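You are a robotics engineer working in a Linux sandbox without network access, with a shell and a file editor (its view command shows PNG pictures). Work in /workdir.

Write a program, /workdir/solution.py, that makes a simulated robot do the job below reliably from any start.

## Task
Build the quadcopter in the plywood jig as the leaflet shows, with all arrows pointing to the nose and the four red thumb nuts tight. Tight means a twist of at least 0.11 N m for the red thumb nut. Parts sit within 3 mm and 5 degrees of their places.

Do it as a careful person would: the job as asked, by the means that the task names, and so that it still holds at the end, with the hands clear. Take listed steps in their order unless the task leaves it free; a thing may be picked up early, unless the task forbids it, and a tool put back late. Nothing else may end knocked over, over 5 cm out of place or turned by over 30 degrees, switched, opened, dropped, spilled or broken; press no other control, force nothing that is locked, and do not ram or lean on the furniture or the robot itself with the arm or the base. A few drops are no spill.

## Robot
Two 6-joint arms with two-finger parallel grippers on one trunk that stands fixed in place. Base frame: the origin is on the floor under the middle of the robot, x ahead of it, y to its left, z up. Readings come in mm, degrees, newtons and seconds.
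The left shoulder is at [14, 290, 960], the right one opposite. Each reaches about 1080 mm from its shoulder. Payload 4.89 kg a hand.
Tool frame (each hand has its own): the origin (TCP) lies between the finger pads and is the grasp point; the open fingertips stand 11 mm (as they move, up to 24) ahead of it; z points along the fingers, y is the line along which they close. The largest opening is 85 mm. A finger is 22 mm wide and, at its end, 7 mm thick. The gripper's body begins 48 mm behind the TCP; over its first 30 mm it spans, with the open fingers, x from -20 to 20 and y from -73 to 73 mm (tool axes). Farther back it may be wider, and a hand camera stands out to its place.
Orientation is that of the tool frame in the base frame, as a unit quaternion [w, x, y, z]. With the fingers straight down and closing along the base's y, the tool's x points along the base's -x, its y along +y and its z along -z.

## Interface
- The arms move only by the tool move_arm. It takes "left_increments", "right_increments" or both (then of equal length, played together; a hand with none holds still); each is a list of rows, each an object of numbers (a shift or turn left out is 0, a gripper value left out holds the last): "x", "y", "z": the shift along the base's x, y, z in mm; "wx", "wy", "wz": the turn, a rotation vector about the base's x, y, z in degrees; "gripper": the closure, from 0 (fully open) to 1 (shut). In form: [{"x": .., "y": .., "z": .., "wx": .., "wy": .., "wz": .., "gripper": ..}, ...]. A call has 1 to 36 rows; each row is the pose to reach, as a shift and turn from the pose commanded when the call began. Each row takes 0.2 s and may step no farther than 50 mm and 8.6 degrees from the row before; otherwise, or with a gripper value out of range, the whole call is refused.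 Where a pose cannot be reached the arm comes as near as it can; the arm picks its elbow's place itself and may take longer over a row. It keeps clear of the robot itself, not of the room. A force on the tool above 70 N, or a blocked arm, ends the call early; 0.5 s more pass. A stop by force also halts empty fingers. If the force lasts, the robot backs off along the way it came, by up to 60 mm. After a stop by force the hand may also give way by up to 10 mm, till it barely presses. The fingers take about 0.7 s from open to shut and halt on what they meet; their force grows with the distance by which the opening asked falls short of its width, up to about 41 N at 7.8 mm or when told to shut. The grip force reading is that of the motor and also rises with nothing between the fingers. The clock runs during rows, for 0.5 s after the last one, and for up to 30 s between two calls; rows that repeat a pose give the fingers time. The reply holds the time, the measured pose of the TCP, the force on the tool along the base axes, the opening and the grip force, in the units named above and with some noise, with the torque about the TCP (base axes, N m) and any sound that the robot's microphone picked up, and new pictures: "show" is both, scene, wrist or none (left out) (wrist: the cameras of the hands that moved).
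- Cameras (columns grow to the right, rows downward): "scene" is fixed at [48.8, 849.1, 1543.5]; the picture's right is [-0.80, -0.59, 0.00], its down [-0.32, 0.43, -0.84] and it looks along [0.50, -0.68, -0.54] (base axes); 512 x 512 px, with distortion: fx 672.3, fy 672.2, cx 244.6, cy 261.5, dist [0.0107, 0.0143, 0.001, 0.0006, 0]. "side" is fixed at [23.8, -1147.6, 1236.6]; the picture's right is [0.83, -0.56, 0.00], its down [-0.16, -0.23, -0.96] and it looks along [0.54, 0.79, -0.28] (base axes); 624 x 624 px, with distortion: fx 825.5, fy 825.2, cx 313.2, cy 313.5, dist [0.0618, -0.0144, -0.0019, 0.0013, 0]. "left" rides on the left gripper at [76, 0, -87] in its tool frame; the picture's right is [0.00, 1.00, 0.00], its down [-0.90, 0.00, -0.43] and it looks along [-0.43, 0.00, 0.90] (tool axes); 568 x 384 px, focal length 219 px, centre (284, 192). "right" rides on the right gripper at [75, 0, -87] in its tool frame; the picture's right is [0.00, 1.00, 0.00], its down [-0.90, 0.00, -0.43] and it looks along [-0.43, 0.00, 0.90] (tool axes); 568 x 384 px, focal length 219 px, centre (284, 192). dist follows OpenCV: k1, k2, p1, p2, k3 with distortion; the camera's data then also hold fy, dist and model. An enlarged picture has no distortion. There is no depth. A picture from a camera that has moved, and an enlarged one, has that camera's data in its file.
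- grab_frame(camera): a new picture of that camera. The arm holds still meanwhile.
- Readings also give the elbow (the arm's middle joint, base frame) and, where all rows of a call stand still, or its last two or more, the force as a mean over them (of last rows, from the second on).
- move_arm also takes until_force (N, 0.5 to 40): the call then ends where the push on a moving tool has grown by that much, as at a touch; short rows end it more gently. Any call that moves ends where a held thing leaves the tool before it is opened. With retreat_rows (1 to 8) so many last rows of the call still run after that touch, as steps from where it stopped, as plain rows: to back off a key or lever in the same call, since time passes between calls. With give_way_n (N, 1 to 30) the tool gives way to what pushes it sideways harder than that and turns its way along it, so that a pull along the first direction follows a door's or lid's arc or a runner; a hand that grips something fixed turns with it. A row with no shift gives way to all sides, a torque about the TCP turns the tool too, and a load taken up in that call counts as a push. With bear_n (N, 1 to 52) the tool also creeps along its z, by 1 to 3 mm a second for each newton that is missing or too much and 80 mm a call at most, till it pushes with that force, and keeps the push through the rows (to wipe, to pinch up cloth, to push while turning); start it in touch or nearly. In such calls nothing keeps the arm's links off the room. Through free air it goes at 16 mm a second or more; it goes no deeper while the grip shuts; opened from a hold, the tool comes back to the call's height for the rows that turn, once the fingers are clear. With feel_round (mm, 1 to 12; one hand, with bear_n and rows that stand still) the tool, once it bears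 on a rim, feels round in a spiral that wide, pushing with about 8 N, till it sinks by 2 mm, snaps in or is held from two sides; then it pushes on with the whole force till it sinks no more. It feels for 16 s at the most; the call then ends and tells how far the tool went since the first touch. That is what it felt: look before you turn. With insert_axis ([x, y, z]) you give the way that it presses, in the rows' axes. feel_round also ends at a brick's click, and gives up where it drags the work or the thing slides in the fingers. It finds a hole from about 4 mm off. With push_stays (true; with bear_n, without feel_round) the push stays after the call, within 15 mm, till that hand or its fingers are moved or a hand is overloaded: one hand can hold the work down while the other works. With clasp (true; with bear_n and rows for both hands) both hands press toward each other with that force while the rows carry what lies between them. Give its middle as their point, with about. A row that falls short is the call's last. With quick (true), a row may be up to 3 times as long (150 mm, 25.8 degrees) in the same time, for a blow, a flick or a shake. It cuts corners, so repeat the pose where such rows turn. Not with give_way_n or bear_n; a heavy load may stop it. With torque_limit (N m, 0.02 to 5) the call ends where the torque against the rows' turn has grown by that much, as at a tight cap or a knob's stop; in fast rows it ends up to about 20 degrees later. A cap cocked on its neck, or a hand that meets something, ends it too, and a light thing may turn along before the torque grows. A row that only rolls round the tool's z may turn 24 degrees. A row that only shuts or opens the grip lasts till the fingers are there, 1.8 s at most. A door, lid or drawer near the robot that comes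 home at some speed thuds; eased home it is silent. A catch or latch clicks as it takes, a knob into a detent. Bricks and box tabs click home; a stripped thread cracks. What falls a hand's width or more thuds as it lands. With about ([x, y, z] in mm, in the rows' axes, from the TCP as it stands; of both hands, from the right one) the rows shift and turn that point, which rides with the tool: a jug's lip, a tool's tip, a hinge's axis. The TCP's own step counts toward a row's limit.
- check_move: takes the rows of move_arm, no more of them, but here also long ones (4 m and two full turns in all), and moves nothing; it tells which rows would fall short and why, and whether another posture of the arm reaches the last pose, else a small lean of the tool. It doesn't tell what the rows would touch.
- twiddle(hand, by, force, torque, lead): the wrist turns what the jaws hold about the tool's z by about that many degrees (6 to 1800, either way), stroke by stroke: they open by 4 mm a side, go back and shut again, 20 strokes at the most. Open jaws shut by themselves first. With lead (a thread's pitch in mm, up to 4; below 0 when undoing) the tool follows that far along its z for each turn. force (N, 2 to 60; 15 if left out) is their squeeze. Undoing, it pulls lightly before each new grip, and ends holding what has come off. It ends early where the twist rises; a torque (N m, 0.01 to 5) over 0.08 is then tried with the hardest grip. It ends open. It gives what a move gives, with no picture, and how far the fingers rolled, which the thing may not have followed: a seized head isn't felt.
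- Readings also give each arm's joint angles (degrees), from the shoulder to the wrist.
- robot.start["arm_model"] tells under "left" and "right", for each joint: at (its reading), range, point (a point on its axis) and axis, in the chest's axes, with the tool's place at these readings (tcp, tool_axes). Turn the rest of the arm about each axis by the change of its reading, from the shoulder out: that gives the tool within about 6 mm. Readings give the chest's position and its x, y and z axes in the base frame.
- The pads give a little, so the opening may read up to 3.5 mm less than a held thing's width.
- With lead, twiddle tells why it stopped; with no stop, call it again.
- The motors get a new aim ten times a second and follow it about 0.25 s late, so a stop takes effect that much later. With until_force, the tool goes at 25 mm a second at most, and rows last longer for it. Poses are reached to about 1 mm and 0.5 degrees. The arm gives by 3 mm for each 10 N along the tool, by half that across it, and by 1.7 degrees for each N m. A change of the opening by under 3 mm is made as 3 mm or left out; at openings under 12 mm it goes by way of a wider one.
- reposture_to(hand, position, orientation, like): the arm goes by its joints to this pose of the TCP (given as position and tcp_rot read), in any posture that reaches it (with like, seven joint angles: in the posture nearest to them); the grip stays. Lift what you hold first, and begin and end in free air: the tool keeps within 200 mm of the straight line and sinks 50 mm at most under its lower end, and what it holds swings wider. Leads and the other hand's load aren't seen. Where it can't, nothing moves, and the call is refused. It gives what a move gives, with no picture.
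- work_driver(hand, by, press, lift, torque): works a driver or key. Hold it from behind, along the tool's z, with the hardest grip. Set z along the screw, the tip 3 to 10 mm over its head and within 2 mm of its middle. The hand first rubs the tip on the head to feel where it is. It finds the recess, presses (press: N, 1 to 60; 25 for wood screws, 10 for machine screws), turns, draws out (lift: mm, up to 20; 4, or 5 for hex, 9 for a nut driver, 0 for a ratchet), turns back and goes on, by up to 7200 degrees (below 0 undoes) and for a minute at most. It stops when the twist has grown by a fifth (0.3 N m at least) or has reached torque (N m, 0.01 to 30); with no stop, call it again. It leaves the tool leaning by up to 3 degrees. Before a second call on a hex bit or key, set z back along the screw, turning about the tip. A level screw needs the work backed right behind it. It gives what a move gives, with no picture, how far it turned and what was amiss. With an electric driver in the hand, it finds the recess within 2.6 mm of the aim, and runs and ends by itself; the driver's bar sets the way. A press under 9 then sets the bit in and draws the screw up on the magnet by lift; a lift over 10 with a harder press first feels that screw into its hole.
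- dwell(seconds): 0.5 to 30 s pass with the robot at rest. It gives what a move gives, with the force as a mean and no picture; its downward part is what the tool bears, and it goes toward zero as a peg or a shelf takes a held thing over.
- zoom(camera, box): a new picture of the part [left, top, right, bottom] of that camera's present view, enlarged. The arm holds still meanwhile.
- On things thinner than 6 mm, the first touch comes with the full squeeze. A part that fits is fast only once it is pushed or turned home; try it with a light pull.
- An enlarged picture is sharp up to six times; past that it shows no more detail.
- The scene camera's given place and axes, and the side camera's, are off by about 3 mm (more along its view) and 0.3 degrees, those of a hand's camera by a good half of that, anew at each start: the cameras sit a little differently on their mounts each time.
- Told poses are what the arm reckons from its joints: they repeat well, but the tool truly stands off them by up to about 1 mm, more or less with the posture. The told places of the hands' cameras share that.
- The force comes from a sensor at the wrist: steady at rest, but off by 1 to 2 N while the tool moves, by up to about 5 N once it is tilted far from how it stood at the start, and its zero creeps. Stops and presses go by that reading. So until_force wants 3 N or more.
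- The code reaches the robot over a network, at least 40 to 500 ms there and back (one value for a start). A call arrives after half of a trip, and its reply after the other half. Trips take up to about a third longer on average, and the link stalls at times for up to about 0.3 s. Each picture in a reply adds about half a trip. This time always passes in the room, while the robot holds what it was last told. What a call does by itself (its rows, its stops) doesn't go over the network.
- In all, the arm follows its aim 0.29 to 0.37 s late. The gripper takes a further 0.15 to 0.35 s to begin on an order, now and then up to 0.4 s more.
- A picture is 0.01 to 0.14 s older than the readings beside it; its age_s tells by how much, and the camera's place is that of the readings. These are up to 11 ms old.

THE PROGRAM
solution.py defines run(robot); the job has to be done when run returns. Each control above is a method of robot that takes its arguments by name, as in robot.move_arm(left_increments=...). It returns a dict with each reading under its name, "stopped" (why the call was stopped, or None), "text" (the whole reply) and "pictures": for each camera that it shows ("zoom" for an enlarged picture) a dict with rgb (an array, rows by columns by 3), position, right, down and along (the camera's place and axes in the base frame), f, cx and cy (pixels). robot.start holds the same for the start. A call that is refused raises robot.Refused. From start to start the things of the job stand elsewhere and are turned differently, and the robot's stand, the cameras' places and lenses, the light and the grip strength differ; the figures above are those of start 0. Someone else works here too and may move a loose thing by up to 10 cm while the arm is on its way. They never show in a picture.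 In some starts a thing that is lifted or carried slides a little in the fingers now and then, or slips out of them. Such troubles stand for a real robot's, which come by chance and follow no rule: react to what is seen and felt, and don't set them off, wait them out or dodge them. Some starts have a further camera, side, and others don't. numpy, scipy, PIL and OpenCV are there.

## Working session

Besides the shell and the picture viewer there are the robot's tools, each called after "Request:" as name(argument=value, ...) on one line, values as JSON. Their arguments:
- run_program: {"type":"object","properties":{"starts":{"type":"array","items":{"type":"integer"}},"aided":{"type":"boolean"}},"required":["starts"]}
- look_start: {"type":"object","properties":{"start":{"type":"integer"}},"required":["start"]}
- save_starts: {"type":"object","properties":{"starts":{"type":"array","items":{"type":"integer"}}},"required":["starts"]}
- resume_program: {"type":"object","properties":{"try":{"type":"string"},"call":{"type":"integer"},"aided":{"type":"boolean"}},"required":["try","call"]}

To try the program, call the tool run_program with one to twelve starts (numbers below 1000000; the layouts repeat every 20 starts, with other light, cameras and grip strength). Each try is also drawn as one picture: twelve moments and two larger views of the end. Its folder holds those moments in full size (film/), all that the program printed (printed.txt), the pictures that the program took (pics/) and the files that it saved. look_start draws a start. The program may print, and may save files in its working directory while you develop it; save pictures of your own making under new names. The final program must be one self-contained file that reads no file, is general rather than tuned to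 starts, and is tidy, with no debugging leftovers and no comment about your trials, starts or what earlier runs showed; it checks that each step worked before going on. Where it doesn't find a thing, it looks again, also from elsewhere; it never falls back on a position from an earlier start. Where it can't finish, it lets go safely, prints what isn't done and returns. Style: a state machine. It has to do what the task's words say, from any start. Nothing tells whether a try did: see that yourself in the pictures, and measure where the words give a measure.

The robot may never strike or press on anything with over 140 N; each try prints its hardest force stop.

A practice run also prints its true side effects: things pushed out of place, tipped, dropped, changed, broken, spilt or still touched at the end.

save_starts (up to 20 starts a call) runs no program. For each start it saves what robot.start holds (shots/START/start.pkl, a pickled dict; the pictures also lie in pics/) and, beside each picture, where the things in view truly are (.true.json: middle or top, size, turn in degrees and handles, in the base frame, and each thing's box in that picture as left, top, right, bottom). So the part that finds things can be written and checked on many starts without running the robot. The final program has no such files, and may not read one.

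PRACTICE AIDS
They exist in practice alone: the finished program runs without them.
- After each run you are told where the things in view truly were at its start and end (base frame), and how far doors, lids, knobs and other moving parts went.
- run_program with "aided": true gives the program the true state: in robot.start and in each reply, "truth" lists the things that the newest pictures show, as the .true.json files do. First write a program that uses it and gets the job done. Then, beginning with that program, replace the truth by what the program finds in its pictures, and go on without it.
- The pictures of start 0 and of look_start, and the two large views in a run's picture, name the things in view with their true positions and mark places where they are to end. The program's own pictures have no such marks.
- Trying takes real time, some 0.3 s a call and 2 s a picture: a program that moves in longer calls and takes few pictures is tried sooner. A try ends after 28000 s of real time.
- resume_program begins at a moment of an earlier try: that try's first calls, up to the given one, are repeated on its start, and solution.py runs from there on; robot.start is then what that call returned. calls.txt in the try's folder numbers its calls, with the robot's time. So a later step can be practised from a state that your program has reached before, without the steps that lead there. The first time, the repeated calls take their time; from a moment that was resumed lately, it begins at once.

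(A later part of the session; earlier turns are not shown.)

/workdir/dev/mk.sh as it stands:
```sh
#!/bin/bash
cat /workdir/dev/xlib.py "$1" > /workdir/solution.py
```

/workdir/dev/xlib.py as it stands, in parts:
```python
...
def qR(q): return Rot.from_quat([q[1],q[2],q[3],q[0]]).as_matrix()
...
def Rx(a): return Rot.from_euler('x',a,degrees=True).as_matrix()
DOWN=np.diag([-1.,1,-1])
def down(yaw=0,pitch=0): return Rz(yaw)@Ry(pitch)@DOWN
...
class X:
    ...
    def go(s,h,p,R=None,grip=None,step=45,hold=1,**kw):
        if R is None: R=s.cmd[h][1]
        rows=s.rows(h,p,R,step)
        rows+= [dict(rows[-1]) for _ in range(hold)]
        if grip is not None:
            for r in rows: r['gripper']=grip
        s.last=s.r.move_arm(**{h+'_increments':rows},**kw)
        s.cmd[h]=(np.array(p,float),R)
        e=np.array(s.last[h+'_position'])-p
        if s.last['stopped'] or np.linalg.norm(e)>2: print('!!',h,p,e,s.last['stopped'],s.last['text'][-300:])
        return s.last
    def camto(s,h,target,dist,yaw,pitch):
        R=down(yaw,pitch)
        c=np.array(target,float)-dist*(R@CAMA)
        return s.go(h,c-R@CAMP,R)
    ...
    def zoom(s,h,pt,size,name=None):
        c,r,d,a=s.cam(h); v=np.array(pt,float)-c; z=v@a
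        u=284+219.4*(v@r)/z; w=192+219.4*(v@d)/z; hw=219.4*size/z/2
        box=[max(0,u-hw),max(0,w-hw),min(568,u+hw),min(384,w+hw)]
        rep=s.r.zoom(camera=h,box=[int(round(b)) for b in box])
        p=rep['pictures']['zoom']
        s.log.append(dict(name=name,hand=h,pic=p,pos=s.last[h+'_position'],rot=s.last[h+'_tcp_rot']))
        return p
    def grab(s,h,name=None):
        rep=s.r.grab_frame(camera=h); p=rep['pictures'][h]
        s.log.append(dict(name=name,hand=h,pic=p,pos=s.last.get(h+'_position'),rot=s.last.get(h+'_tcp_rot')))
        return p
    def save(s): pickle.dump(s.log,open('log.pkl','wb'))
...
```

```bash
cd /workdir; head -c 5000 runs/004_start7/printed.txt; cat runs/004_start7/calls.txt | head -20
```

```text
!! right [898.08  67.   853.13] [-72.18 -90.1   43.57] None proached as far as the arm can: row 8 (row 8: joint 3 at its end (1 is at the shoulder); short by 35.0 mm and 1.0 degrees)
right joints allow a turn about the tool's z of: [150.0, -190.0]
chest position: [-0.0, 0.0, 959.9]
chest axes: [[1.0, 0.0001, 0.0001], [-0.0001, 1.0, 0.0], [-0.0001, 0.0, 1.0]]
!! right [857.41  67.   850.35] [-71.31 -90.2   44.45] None  85.2
right_finger_force: 0.0
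right_joint angles: [20.8, 45.6, 0.0, 67.2, 126.7, 94.8, 20.1]
right_elbow: [342.2, -306.1, 1257.0]
right joints allow a turn about the tool's z of: [150.0, -190.0]
chest position: [-0.0, 0.0, 959.9]
chest axes: [[1.0, -0.0001, 0.0], [0.0001, 1.0, 0.0], [0.0, 0.0, 1.0]]
!! right [880.41  57.13 853.6 ] [-71.71 -90.23  44.2 ] None  85.2
right_finger_force: 0.1
right_joint angles: [17.1, 52.3, 0.0, 50.2, 105.0, 86.1, -52.8]
right_elbow: [379.8, -314.8, 1220.0]
right joints allow a turn about the tool's z of: [220.0, -120.0]
chest position: [0.1, 0.0, 959.9]
chest axes: [[1.0, 0.0, 0.0001], [0.0, 1.0, 0.0], [-0.0001, 0.0, 1.0]]
!! right [880.41  76.87 853.6 ] [-71.51 -90.47  44.  ] None ght_width: 85.2
right_finger_force: 0.0
right_joint angles: [20.7, 56.6, 0.0, 41.4, 98.3, 94.5, 90.6]
right_elbow: [390.0, -288.1, 1194.0]
right joints allow a turn about the tool's z of: [80.0, -260.0]
chest position: [0.1, 0.0, 959.9]
chest axes: [[1.0, 0.0, 0.0], [0.0, 1.0, 0.0], [0.0, 0.0, 1.0]]
!! right [ 742.28 -204.    804.26] [-71.98 -90.7   44.14] None h: 85.2
right_finger_force: 0.0
right_joint angles: [-0.7, 37.1, 0.0, 81.7, 98.3, 90.2, -0.8]
right_elbow: [317.0, -416.1, 1299.1]
right joints allow a turn about the tool's z of: [170.0, -170.0]
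chest position: [0.1, 0.0, 959.9]
chest axes: [[1.0, -0.0001, 0.0], [0.0001, 1.0, 0.0], [0.0, 0.0, 1.0]]
!! right [ 702.81 -204.    810.92] [-71.31 -90.6   44.18] None  85.2
right_finger_force: 0.0
right_joint angles: [-1.0, 20.9, 0.0, 117.4, 152.6, 89.6, -1.1]
right_elbow: [210.9, -416.2, 1357.1]
right joints allow a turn about the tool's z of: [170.0, -170.0]
chest position: [0.1, 0.0, 959.9]
chest axes: [[1.0, -0.0001, 0.0], [0.0001, 1.0, 0.0], [0.0, 0.0, 1.0]]
!! right [ 712.82 -201.74  811.51] [-71.12 -90.36  43.99] None width: 85.2
right_finger_force: 0.1
right_joint angles: [-2.5, 23.9, 0.0, 106.5, 131.5, 85.4, -72.5]
right_elbow: [231.8, -421.0, 1349.2]
right joints allow a turn about the tool's z of: [240.0, -100.0]
chest position: [0.1, 0.0, 959.9]
chest axes: [[1.0, 0.0, 0.0], [0.0, 1.0, 0.0], [0.0, 0.0, 1.0]]
!! right [ 712.82 -206.26  811.51] [-71.72 -90.14  44.39] None t_width: 85.2
right_finger_force: 0.0
right_joint angles: [0.7, 24.4, 0.0, 105.8, 132.0, 94.3, 70.7]
right_elbow: [236.2, -411.0, 1347.0]
right joints allow a turn about the tool's z of: [100.0, -240.0]
chest position: [0.1, 0.0, 959.9]
chest axes: [[1.0, 0.0, 0.0], [0.0, 1.0, 0.0], [0.0, 0.0, 1.0]]
!! right [ 712.28 -269.    804.26] [-71.68 -90.3   44.14] None t_width: 85.2
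right_finger_force: 0.2
right_joint angles: [-6.5, 32.5, 0.0, 89.6, 101.7, 92.0, -6.1]
right_elbow: [287.9, -439.2, 1318.1]
right joints allow a turn about the tool's z of: [180.0, -170.0]
chest position: [0.1, 0.0, 959.9]
chest axes: [[1.0, 0.0, 0.0], [0.0, 1.0, 0.0], [0.0, 0.0, 1.0]]
!! right [ 672.81 -269.    810.92] [-71.21 -90.6   44.28] None ight_finger_force: 0.1
right_joint angles: [-8.9, 16.4, 0.0, 124.2, 154.9, 87.6, -8.6]
right_elbow: [180.0, -432.0, 1368.0]
right joints allow a turn about the tool's z of: [180.0, -160.0]
chest position: [0.1, 0.0, 959.9]
chest axes: [[1.0, -0.0001, -0.0001], [0.0001, 1.0, 0.0], [0.0001, 0.0, 1.0]]
!! right [ 682.82 -266.74  811.51] [-71.82 -90.46  43.89] None _width: 85.2
right_finger_force: 0.1
right_joint angles: [-9.5, 19.4, 0.0, 113.2, 133.4, 85.5, -79.4]
right_elbow: [201.0, -436.0, 1361.1]
right joints allow a turn about the tool's z of: [250.0, -90.0]
chest position: [0.1, 0.0, 959.9]
chest axes: [[1.0, 0.0, 0.0], [0.0, 1.0, 0.0], [0.0, 0.0, 1.0]]
!! right [ 682.82 -271.26  811.51] [-72.02 -89.94  44.29] None _width: 85.2
right_finger_force: 0.2
right_joint angles: [-6.1, 19.8, 0.0, 113.0, 135.2, 94.0, 63.6]
right_elbow: [204.0, -428.2, 1359.9]
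right joints allow a turn about the tool's z of: [110.0, -230.0]
chest position: [0.1, 0.0, 959.9]
chest axes: [[1.0, 0.0, 0.0], [0.0, 1.0, 0.0], [0.0, 0.0, 1.0]]
!! right [ 830.28 -282.    809.26] [-72.08 -89.9   43.84] None h: 85.2
right_finger_force: 0.1
right_joint angles: [-6.4, 47.0, 0.0, 63.1, 89.8, 91.9, -6.1]
right_elbow: [370.0, -448.1, 1250.1]
right joints allow a turn about the tool's z of: [180.0, -170.0]
chest position: [0.1, 0.0, 959.9]
chest axes: [[1.0, 0.0001, 0.0], [-0.0001, 1.0, 0.0], [0.0, 0.0, 1.0]]
!! right [ 790.81 -282.    815.92] [-71.41 -90.3   44.78] None  85.2
right_finger_force: 0.1
right_joint angles: [-8.4, 28.0, 0.0, 104.7, 147.1, 87.6, -8.2]
right_elbow: [258.1, -441.9, 1334.8]
right joints allow a turn about the tool's z of: [180.0, -160.0]
chest position: [0.1,1 1.9 s move_arm
2 4.4 s move_arm
3 4.4 s zoom
4 6.2 s move_arm
5 6.3 s zoom
6 9.0 s move_arm
7 9.1 s zoom
8 13.6 s move_arm
9 13.6 s zoom
10 16.6 s move_arm
11 16.6 s zoom
12 18.5 s move_arm
13 18.6 s zoom
14 21.3 s move_arm
15 21.3 s zoom
16 25.9 s move_arm
17 25.9 s zoom
18 28.8 s move_arm
19 28.9 s zoom
20 30.8 s move_arm
```

View /workdir/runs/004_start7/film.png

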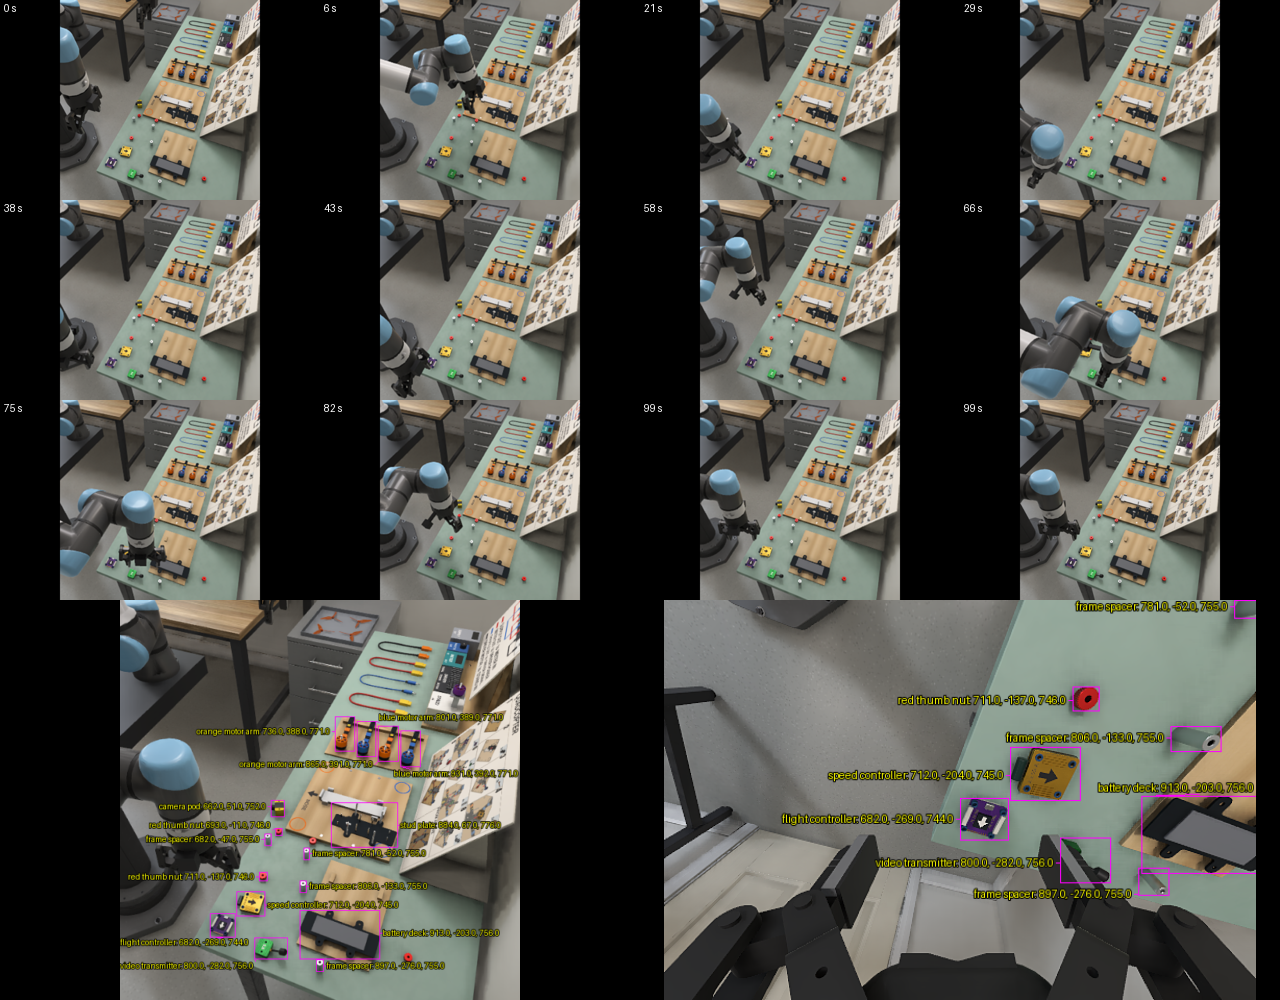

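```bash
cd /workdir/dev && python3 - <<'E'
s=open('xlib.py').read()
s=s.replace("""print('!!',h,p,e,s.last['stopped'],s.last['text'][-300:])
""","""
            print('!!',h,p,e,s.last['stopped'])
            s.cmd[h]=(np.array(s.last[h+'_position'],float),qR(s.last[h+'_tcp_rot']))
""")
open('xlib.py','w').write(s)
E
cat > e1.py <<'E'
def run(robot):
    x=X(robot)
    x.go('right',[500,-450,1050],DOWN)
    items=[('left','plate',[884,67,760],190),('left','jig',[860,140,760],190),('left','arm',[736,388,765],180),('left','pod',[662,51,752],55),('right','esc',[712,-204,745],70),('right','fc',[682,-269,745],60),('right','vtx',[800,-282,750],80),('right','deck',[913,-203,756],180),('right','spacer',[781,-52,755],50),('right','nut',[711,-137,746],40)]
    hp='left'
    for h,n,c,sz in items:
        if h!=hp: x.go('left',[500,450,1050],DOWN)
        hp=h
        d=220 if sz>100 else 180
        for yaw,pitch in [(0,25),(0,-15),(70,0),(-70,0)]:
            if c[0]>850 and pitch>0: pitch=5
            x.camto(h,c,d,yaw,pitch)
            x.zoom(h,c,sz,n)
    print(x.last['text'])
    x.save()
E
./mk.sh e1.py
```

```text
(no output)
```

Request:
run_program(starts=[7], aided=true)

```text
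start 7: the program ran to its end; ended at 127 s after 82 calls; force stops 0; side effects: none; picture: runs/005_start7/film.png
truly, at the start (base frame, mm): stud plate middle [884.0, 67.0, 776.0], turned -92.0 degrees; orange motor arm middle [736.0, 388.0, 771.0], turned -87.0 degrees; orange motor arm middle [865.0, 391.0, 771.0], turned -90.0 degrees; blue motor arm middle [801.0, 389.0, 771.0], turned -88.0 degrees; blue motor arm middle [931.0, 392.0, 771.0], turned -91.0 degrees; battery deck middle [913.0, -203.0, 756.0], turned -90.0 degrees; speed controller middle [712.0, -204.0, 745.0], turned 98.0 degrees; flight controller middle [682.0, -269.0, 744.0], turned 1.0 degrees; camera pod middle [662.0, 51.0, 752.0], turned -64.0 degrees; video transmitter middle [800.0, -282.0, 756.0], turned -90.0 degrees; frame spacer middle [781.0, -52.0, 755.0], turned 62.0 degrees; frame spacer middle [806.0, -133.0, 755.0], turned 119.0 degrees; frame spacer middle [897.0, -276.0, 755.0], turned 1.0 degrees; frame spacer middle [682.0, -47.0, 755.0], turned -152.0 degrees; red thumb nut middle [693.0, -11.0, 746.0], turned 134.0 degrees; red thumb nut middle [711.0, -137.0, 746.0], turned 164.0 degrees
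truly, at the end (base frame, mm): stud plate middle [884.0, 67.0, 776.0], turned -92.0 degrees; orange motor arm middle [736.0, 388.0, 771.0], turned -87.0 degrees; orange motor arm middle [865.0, 391.0, 771.0], turned -90.0 degrees; blue motor arm middle [801.0, 389.0, 771.0], turned -88.0 degrees; blue motor arm middle [931.0, 392.0, 771.0], turned -91.0 degrees; battery deck middle [913.0, -203.0, 756.0], turned -90.0 degrees; speed controller middle [712.0, -204.0, 745.0], turned 98.0 degrees; flight controller middle [682.0, -269.0, 744.0], turned 1.0 degrees; camera pod middle [662.0, 51.0, 752.0], turned -64.0 degrees; video transmitter middle [800.0, -282.0, 756.0], turned -90.0 degrees; frame spacer middle [781.0, -52.0, 755.0], turned 62.0 degrees; frame spacer middle [806.0, -133.0, 755.0], turned 119.0 degrees; frame spacer middle [897.0, -276.0, 755.0], turned 1.0 degrees; frame spacer middle [682.0, -47.0, 755.0], turned -152.0 degrees; red thumb nut middle [693.0, -11.0, 746.0], turned 134.0 degrees; red thumb nut middle [711.0, -137.0, 746.0], turned 164.0 degrees
!! right [811.2  -52.   824.27] [ 21.7  -32.8   10.43] None
t: 127.3
left_position: [499.7, 450.4, 1049.6]
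left_tcp_rot: [0.0, -0.001, 1.0, 0.0]
left_force: [-0.3, -0.4, 0.2]
left_ft_torque: [0.08, -0.04, 0.02]
left_width: 85.2
left_finger_force: 0.1
left_joint angles: [-21.6, -8.4, 0.0, 111.5, 103.1, 90.0, -21.6]
left_elbow: [4.9, 391.1, 1379.8]
right_position: [710.6, -135.0, 821.7]
right_tcp_rot: [0.0, 0.572, 0.82, -0.002]
right_force: [0.1, -0.8, -0.8]
right_ft_torque: [0.1, 0.02, -0.01]
right_width: 85.2
right_finger_force: 0.0
right_joint angles: [12.8, 40.2, 0.0, 84.1, 124.1, 90.1, 82.6]
right_elbow: [326.0, -352.1, 1284.7]
right joints allow a turn about the tool's z of: [90.0, -250.0]
chest position: [0.1, 0.0, 959.9]
chest axes: [[1.0, 0.0, 0.0], [0.0, 1.0, 0.0], [0.0, 0.0, 1.0]]
```

```bash
cd /workdir; ls runs/005_start7; cat > dev/mont.py <<'E'
import sys,pickle,numpy as np
from PIL import Image
def mont(ims,cols,out,size=None):
    if size: 
        ims=[np.array(Image.fromarray(i).resize((int(i.shape[1]*size/i.shape[0]),size),Image.LANCZOS)) for i in ims]
    H=max(i.shape[0] for i in ims);W=max(i.shape[1] for i in ims)
    rows=(len(ims)+cols-1)//cols
    M=np.zeros((rows*H,cols*W,3),np.uint8)
    for k,i in enumerate(ims):
        if i.ndim==2: i=np.dstack([i]*3)
        M[k//cols*H:k//cols*H+i.shape[0],k%cols*W:k%cols*W+i.shape[1]]=i
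    Image.fromarray(M).save(out)
if __name__=='__main__':
    L=pickle.load(open(sys.argv[1],'rb'))
    names=sys.argv[2].split(',')
    ims=[l['pic']['rgb'] for l in L if l['name'] in names]
    print([i.shape for i in ims])
    mont(ims,int(sys.argv[3]),sys.argv[4])
E
python3 dev/mont.py runs/005_start7/log.pkl plate 2 v/a.png; python3 dev/mont.py runs/005_start7/log.pkl jig 2 v/b.png
```

```text
calls.txt
film
film.png
log.pkl
pics
printed.txt
solution.py
[(384, 568, 3), (384, 568, 3), (384, 568, 3), (384, 568, 3)]
[(384, 568, 3), (384, 568, 3), (384, 568, 3), (384, 568, 3)]
```

View /workdir/v/a.png

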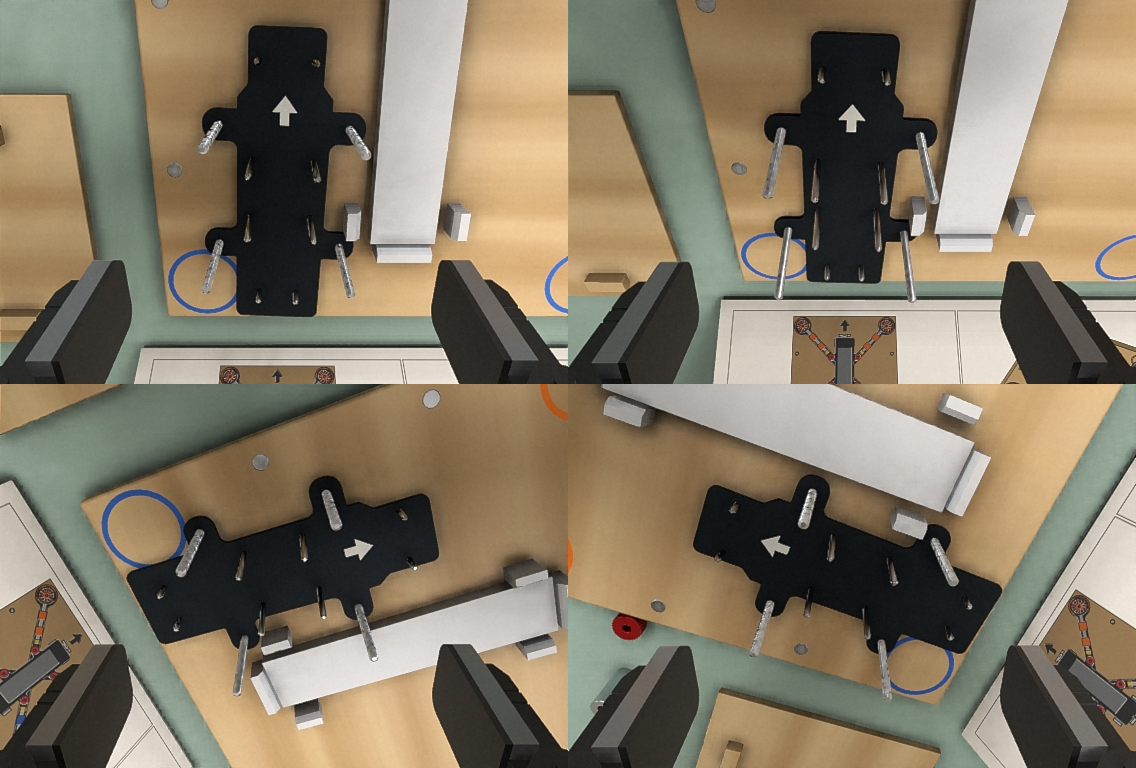

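```bash
cd /workdir; python3 dev/mont.py runs/005_start7/log.pkl arm,deck 3 v/c.png;python3 dev/mont.py runs/005_start7/log.pkl pod,vtx 3 v/d.png; python3 dev/mont.py runs/005_start7/log.pkl esc,fc 3 v/e.png;python3 dev/mont.py runs/005_start7/log.pkl spacer,nut 3 v/f.png
```

```text
[(384, 568, 3), (384, 568, 3), (384, 568, 3), (384, 568, 3), (384, 568, 3), (384, 568, 3), (384, 568, 3), (384, 568, 3)]
[(384, 568, 3), (384, 568, 3), (384, 568, 3), (384, 568, 3), (384, 568, 3), (384, 568, 3), (384, 568, 3), (384, 568, 3)]
[(384, 568, 3), (384, 568, 3), (384, 568, 3), (384, 568, 3), (384, 568, 3), (384, 568, 3), (384, 568, 3), (384, 568, 3)]
[(384, 568, 3), (384, 568, 3), (384, 568, 3), (384, 568, 3), (384, 568, 3), (384, 568, 3), (384, 568, 3), (384, 568, 3)]
```

View /workdir/v/b.png

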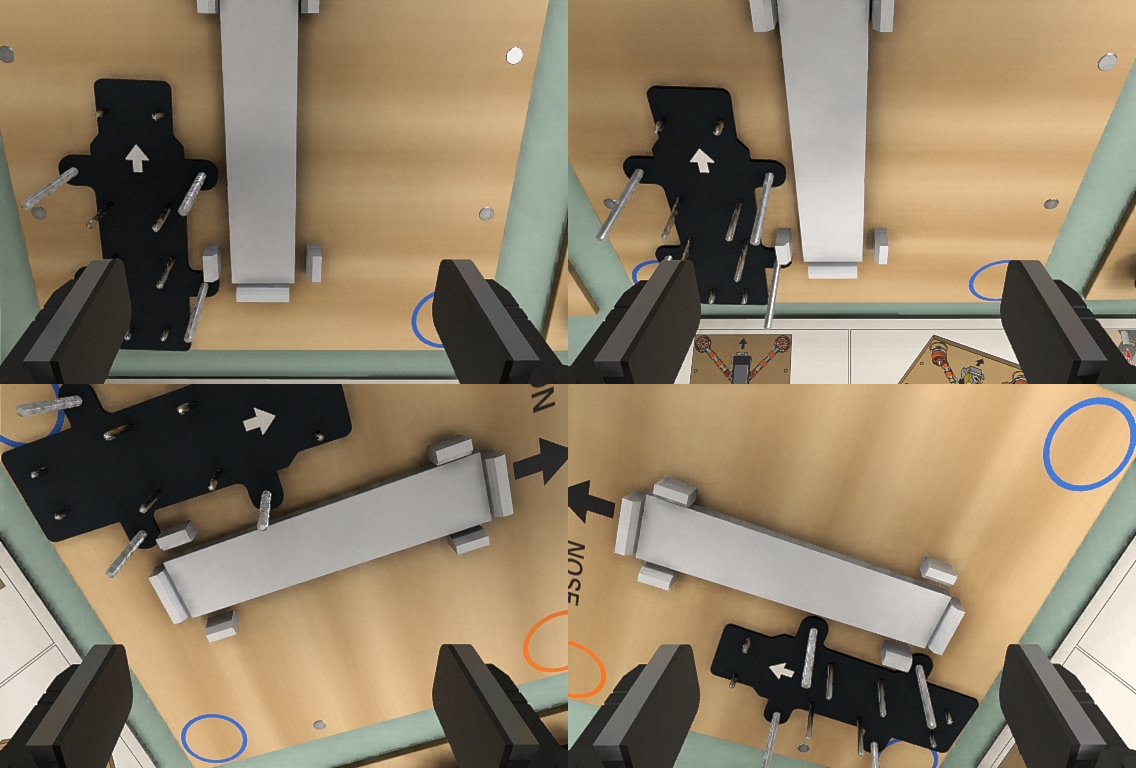

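View /workdir/v/c.png

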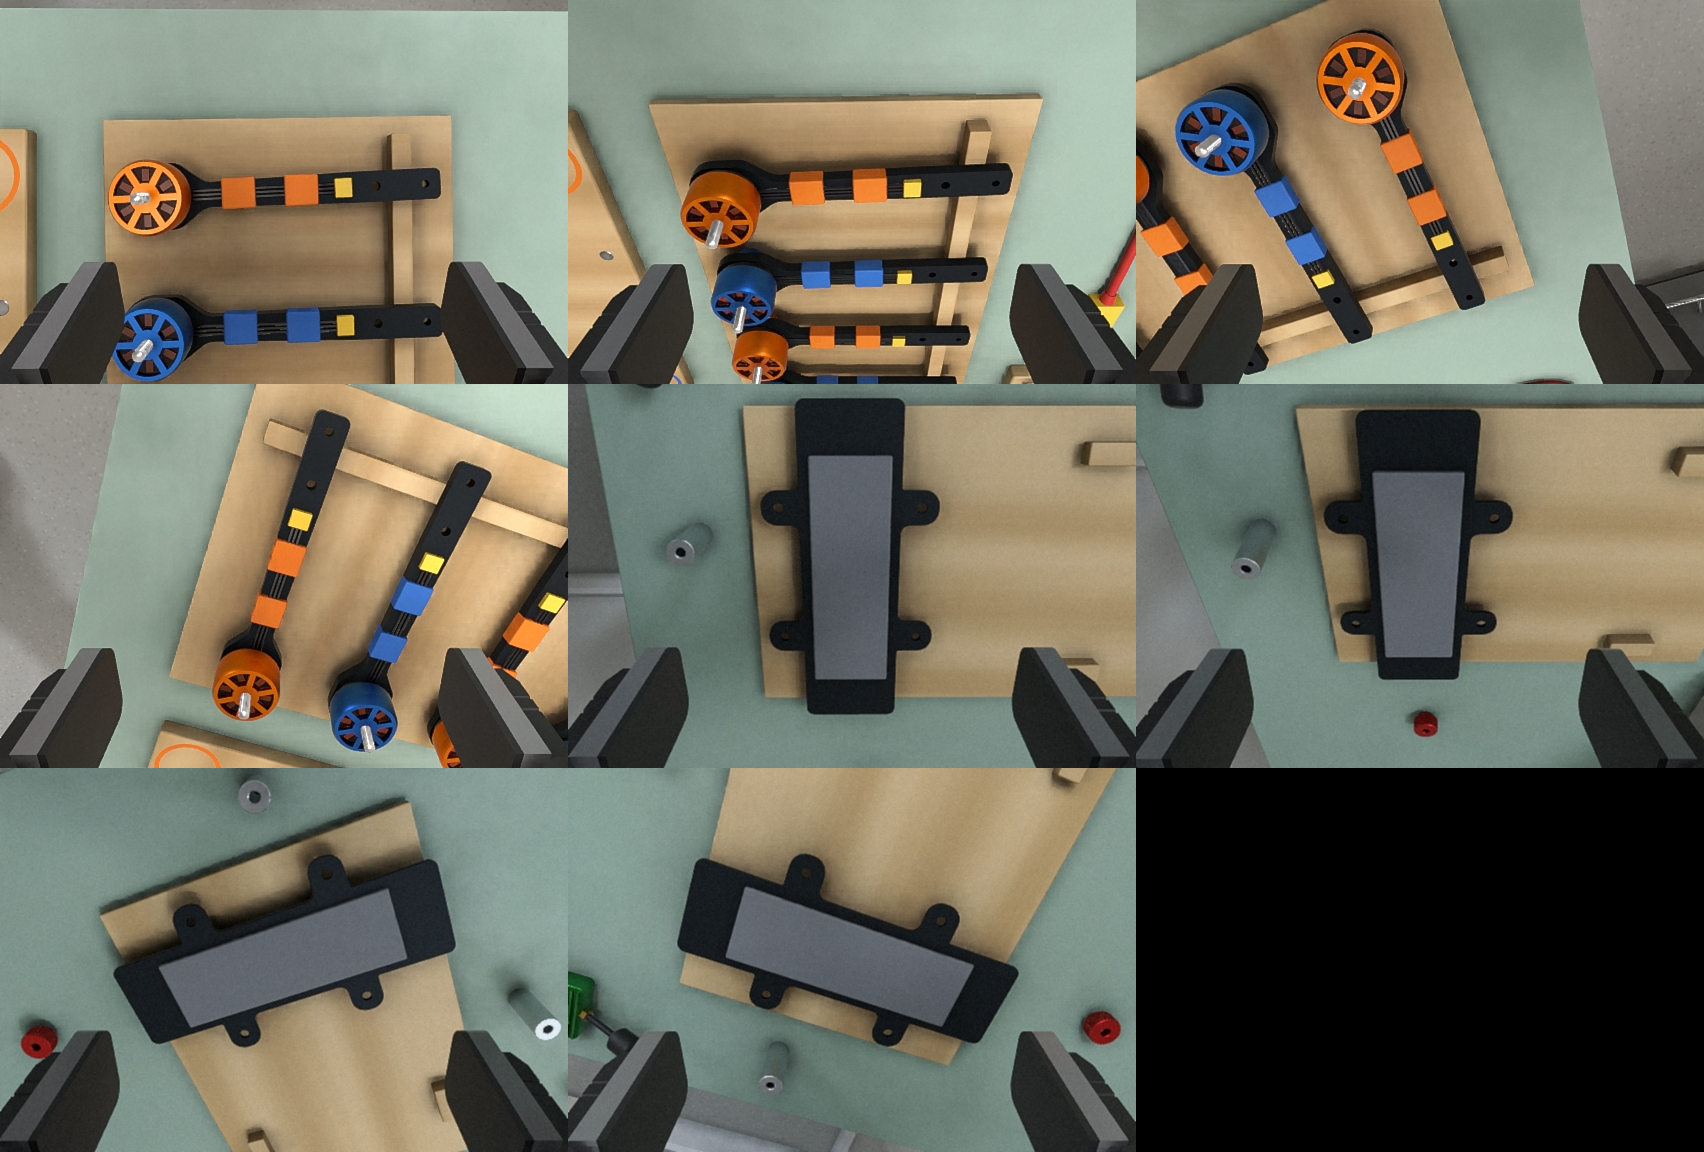

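View /workdir/v/d.png

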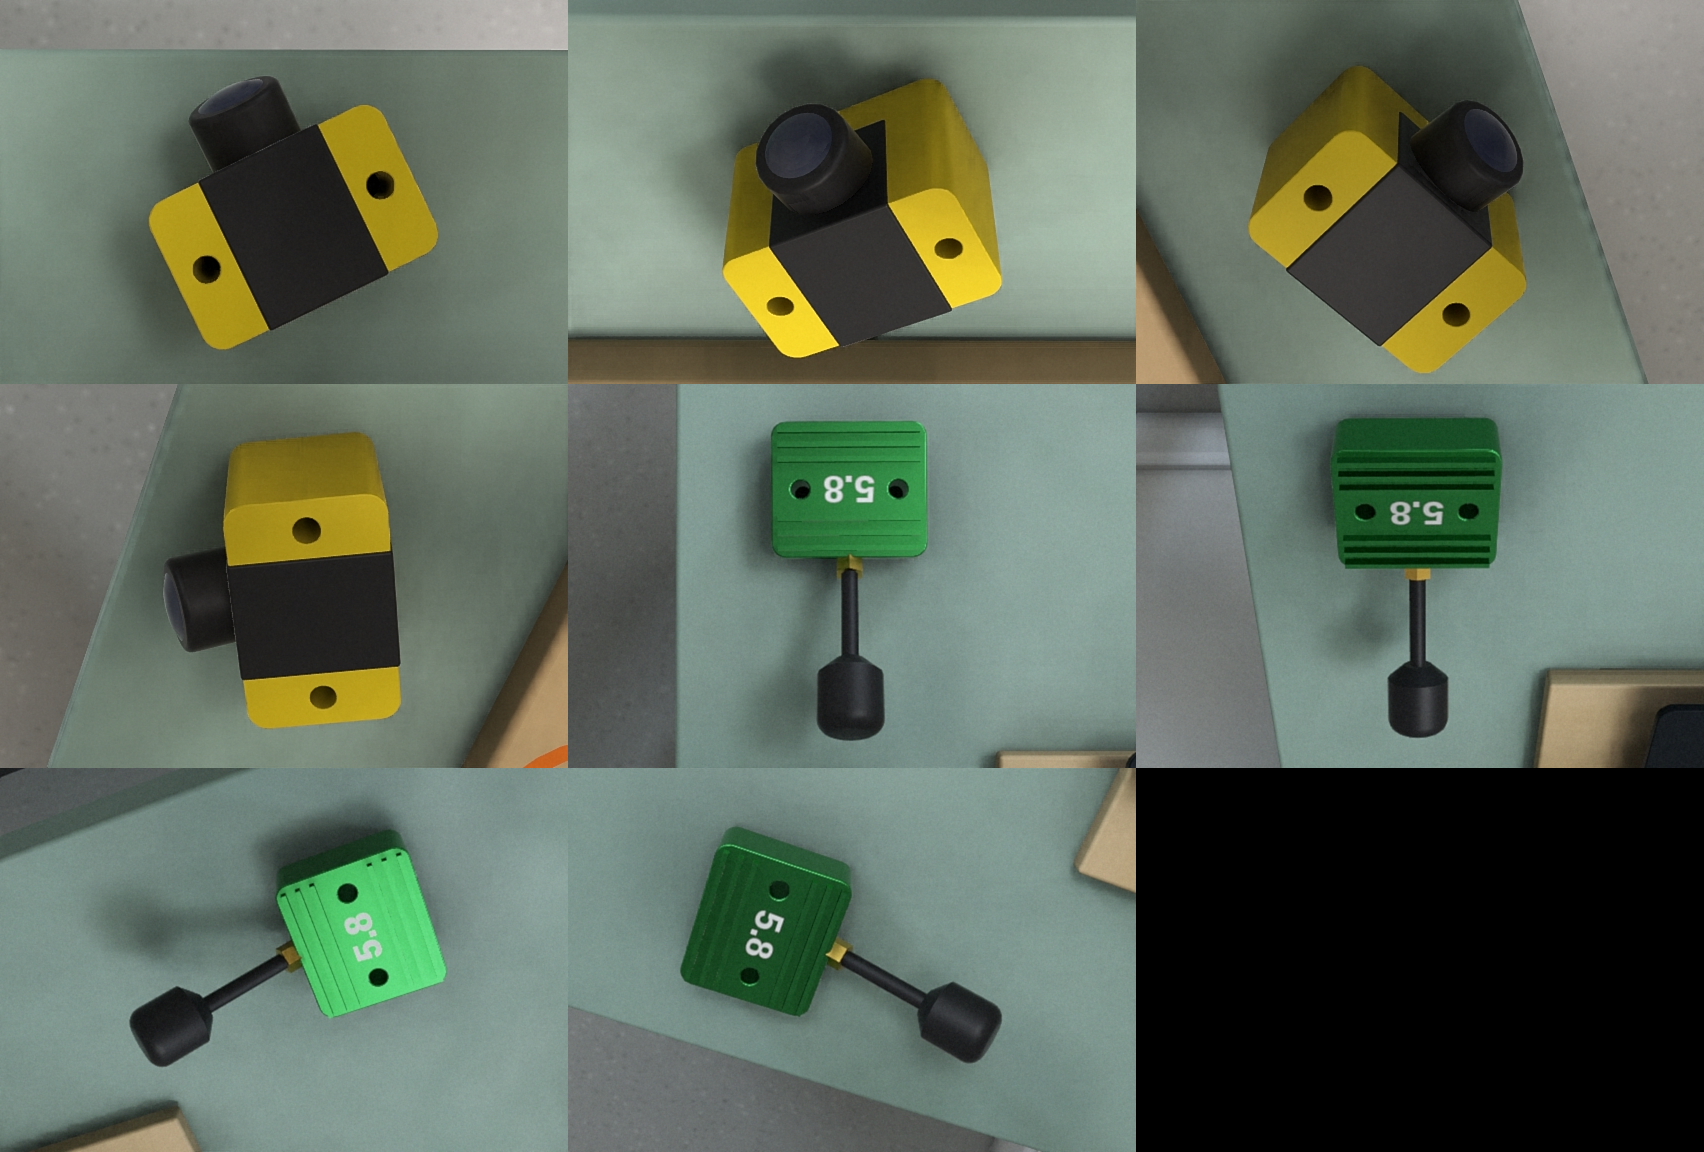

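View /workdir/v/e.png

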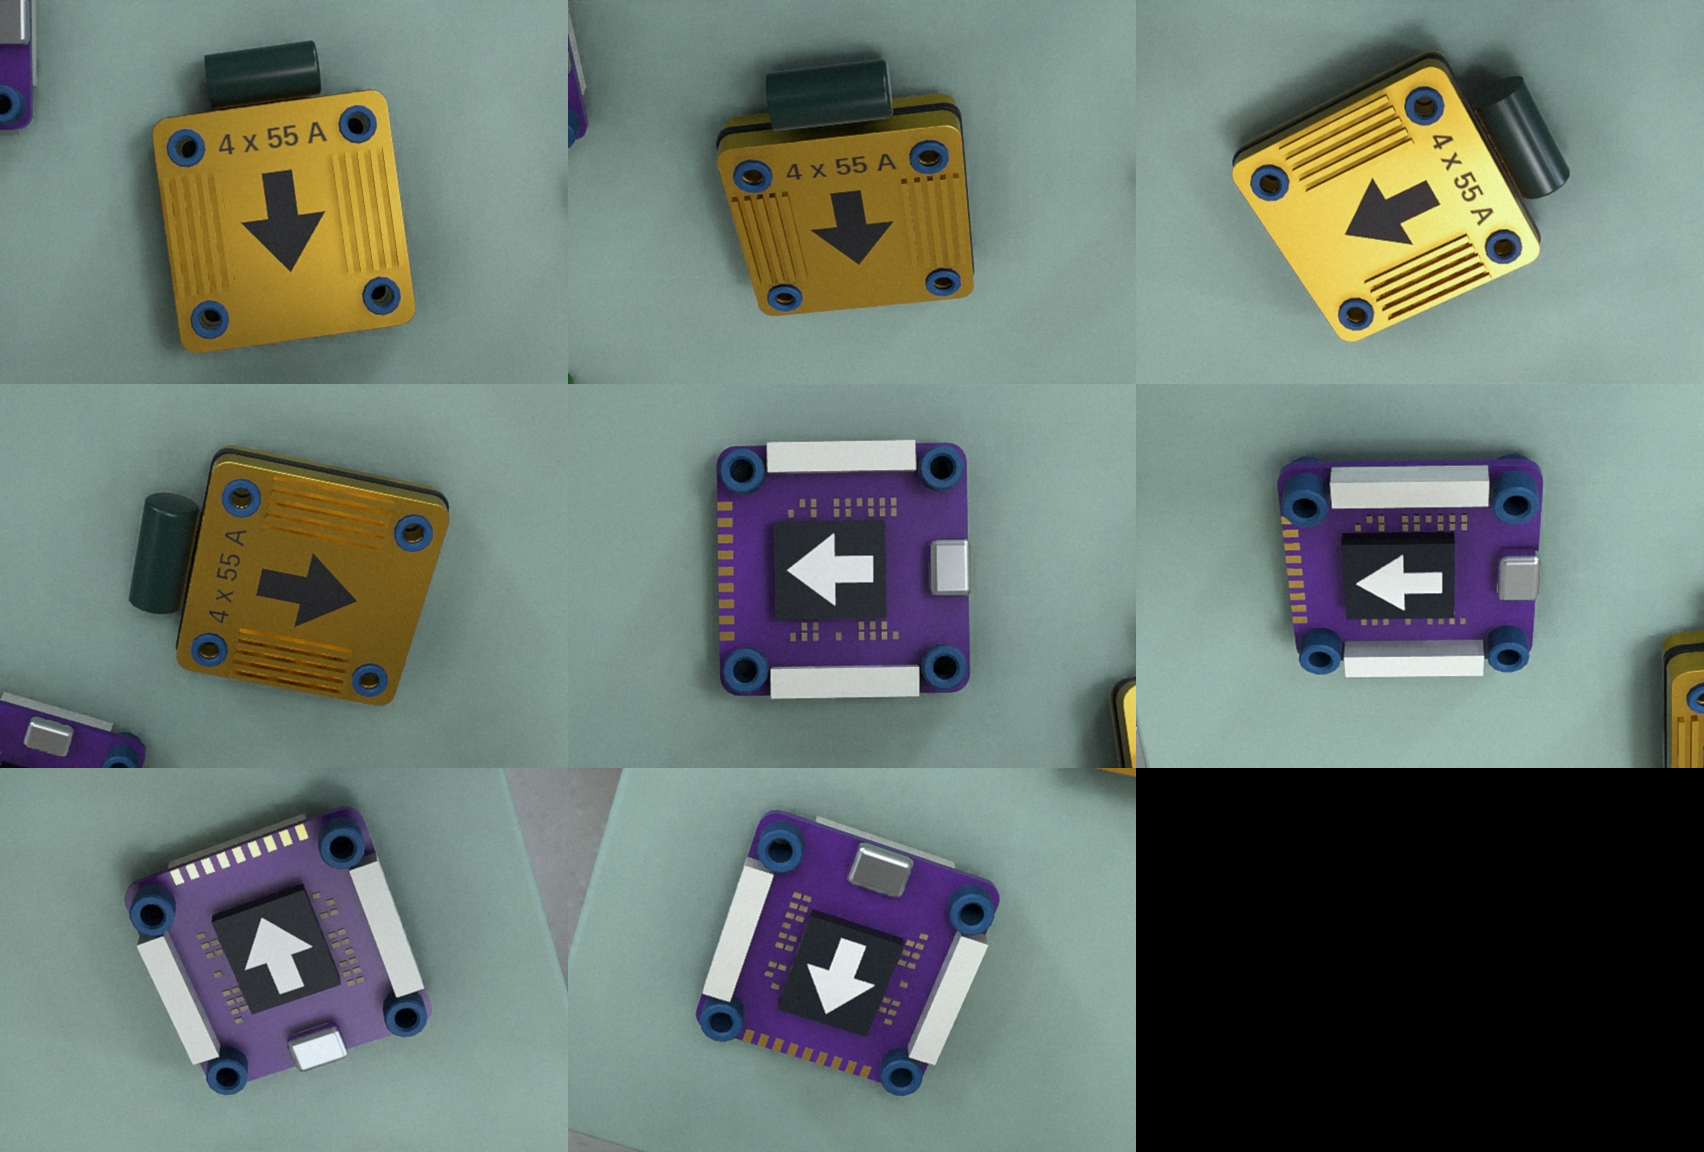

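View /workdir/v/f.png

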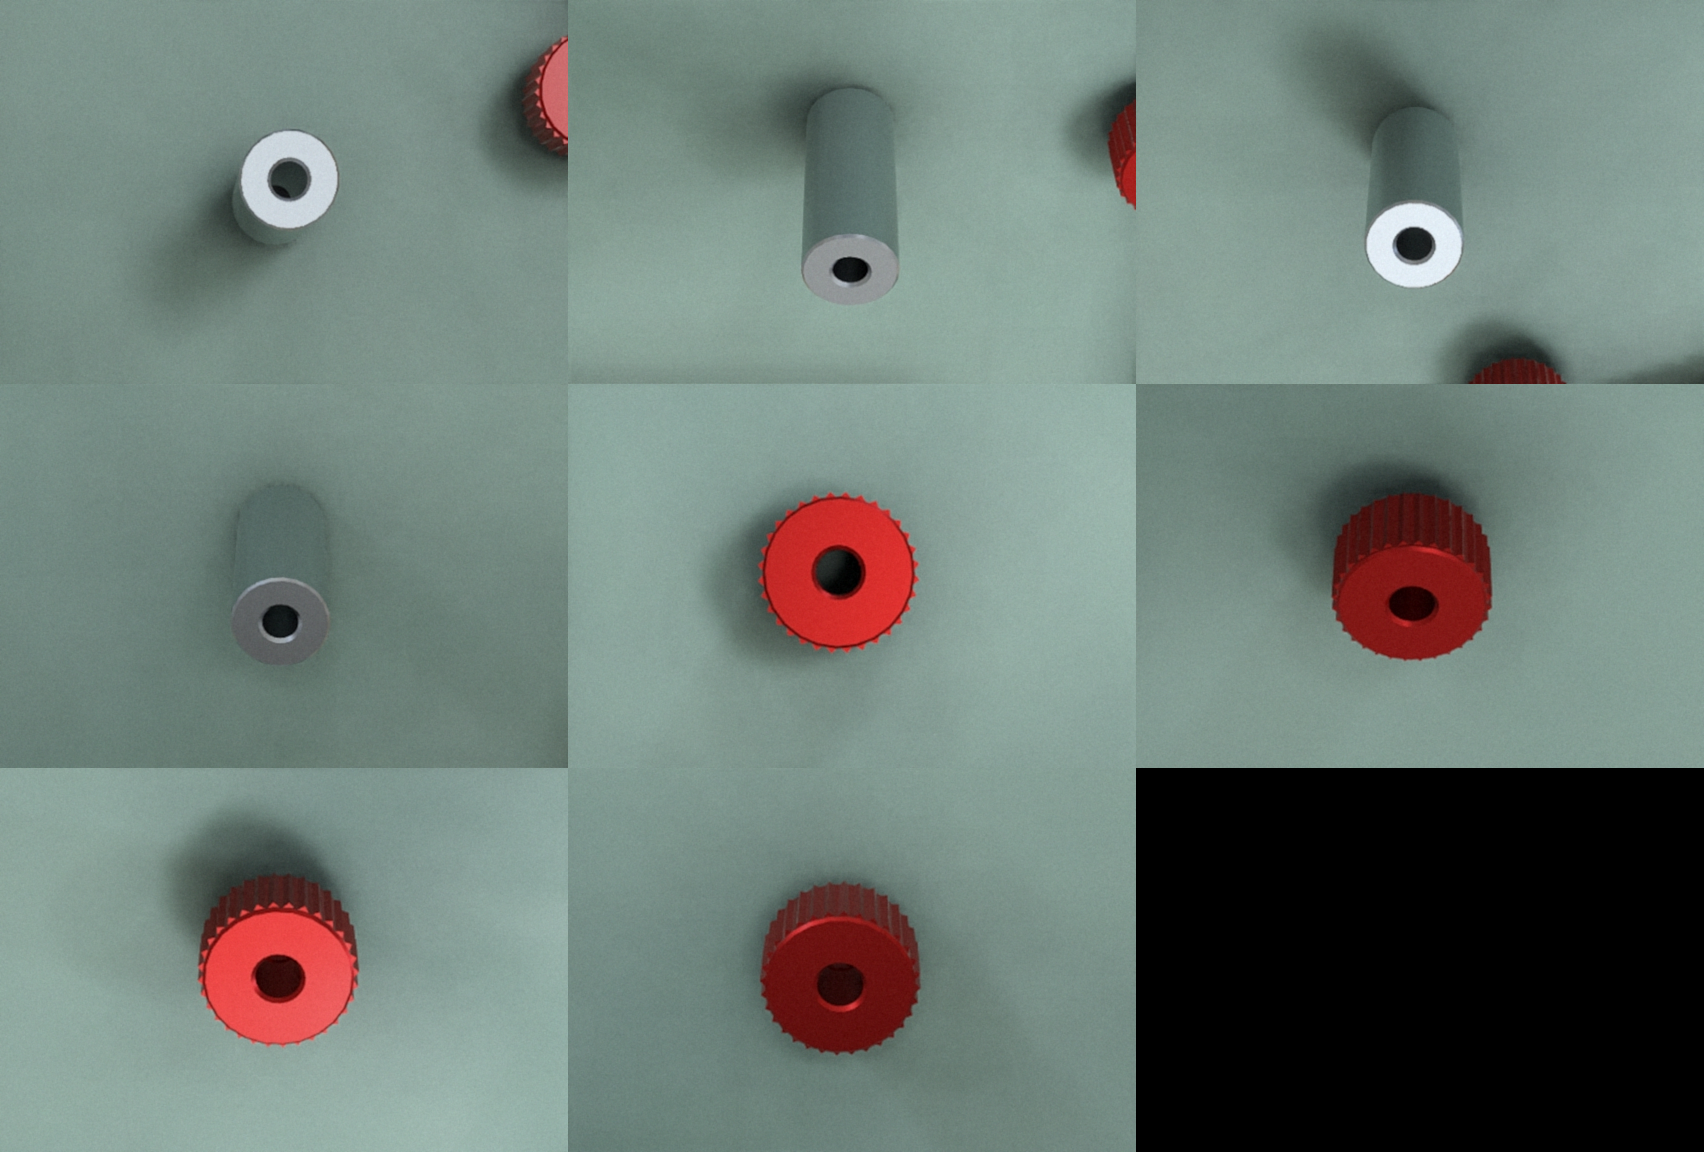

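```bash
cd /workdir/dev && cat > e2.py <<'E'
def run(robot):
    x=X(robot)
    x.go('right',[450,-500,1050],DOWN)
    J=np.array([797,130,752.])
    # hand-eye views: roll, heights, tilts
    for z in (900,):
        for yaw in (0,45,90,135,90,-45,-90,-150,-90,0):
            x.go('left',[770,130,z],down(yaw))
            x.grab('left','he')
    for p,yaw,pitch in [([700,130,900],0,-20),([800,130,920],0,20),([760,230,930],0,0),([760,30,930],0,0),([760,130,1000],0,0)]:
        x.go('left',p,down(yaw,pitch)); x.grab('left','he')
    # tiles of the jig from above
    x.go('left',[835,130,930],down(0,20))
    for dx in (-90,0,90):
        for dy in (-75,75):
            x.zoom('left',J+[dx,dy,0],110,'jigtile')
    # low oblique views of the cradle
    x.go('left',[800,240,850],down(-90,0))
    for dx in (-75,75): x.zoom('left',J+[dx,0,10],60,'cradle')
    x.go('left',[690,130,830],down(0,0))
    for dx in (-75,75): x.zoom('left',J+[dx,0,10],60,'cradle')
    x.go('left',[780,130,860],down(0,0))
    for dx in (-75,75): x.zoom('left',J+[dx,0,10],60,'cradle')
    # fingers over the table at several openings
    x.go('left',[700,250,900],down(0,0))
    for g in (0,0.15,0.3,0.45,0.6,0.75,0.9,1.0):
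        x.go('left',[700,250,900],down(0,0),grip=g,hold=5)
        print(g,x.last['left_width'],x.last['left_finger_force'])
        r=robot.zoom(camera='left',box=[142,192,426,384])
        x.log.append(dict(name='finger',hand='left',pic=r['pictures']['zoom'],pos=x.last['left_position'],rot=x.last['left_tcp_rot'],width=x.last['left_width']))
    # touch the jig board at several openings
    for g in (1.0,0.8,0.5,0.25,0.0):
        x.go('left',[720,200,790],down(90,0),grip=g,hold=5)
        r=x.go('left',[720,200,755],step=1.0,hold=0,until_force=4)
        print('touch',g,r['left_width'],r['left_position'],r['left_force'],r['stopped'],r['t'])
        r=robot.dwell(seconds=0.5)
        print('   ',r['left_position'],r['left_force'])
    print(r['text'])
    x.go('left',[720,200,900])
    # the gripper seen by the other hand
    x.go('left',[620,60,1000],down(90,0),grip=0)
    x.go('right',[620,-200,1000],Rx(115)@down(90,0))
    for g in (0,0.5,0.85):
        x.go('left',[620,60,1000],down(90,0),grip=g,hold=5)
        x.zoom('right',[620,60,1040],200,'gripper')
        x.log[-1].update(other=(x.last['left_position'],x.last['left_tcp_rot'],x.last['left_width']))
    x.go('left',[620,60,1000],down(0,0))
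    x.zoom('right',[600,60,1070],260,'gripper')
    x.log[-1].update(other=(x.last['left_position'],x.last['left_tcp_rot'],x.last['left_width']))
    x.save()
E
./mk.sh e2.py
```

```text
(no output)
```

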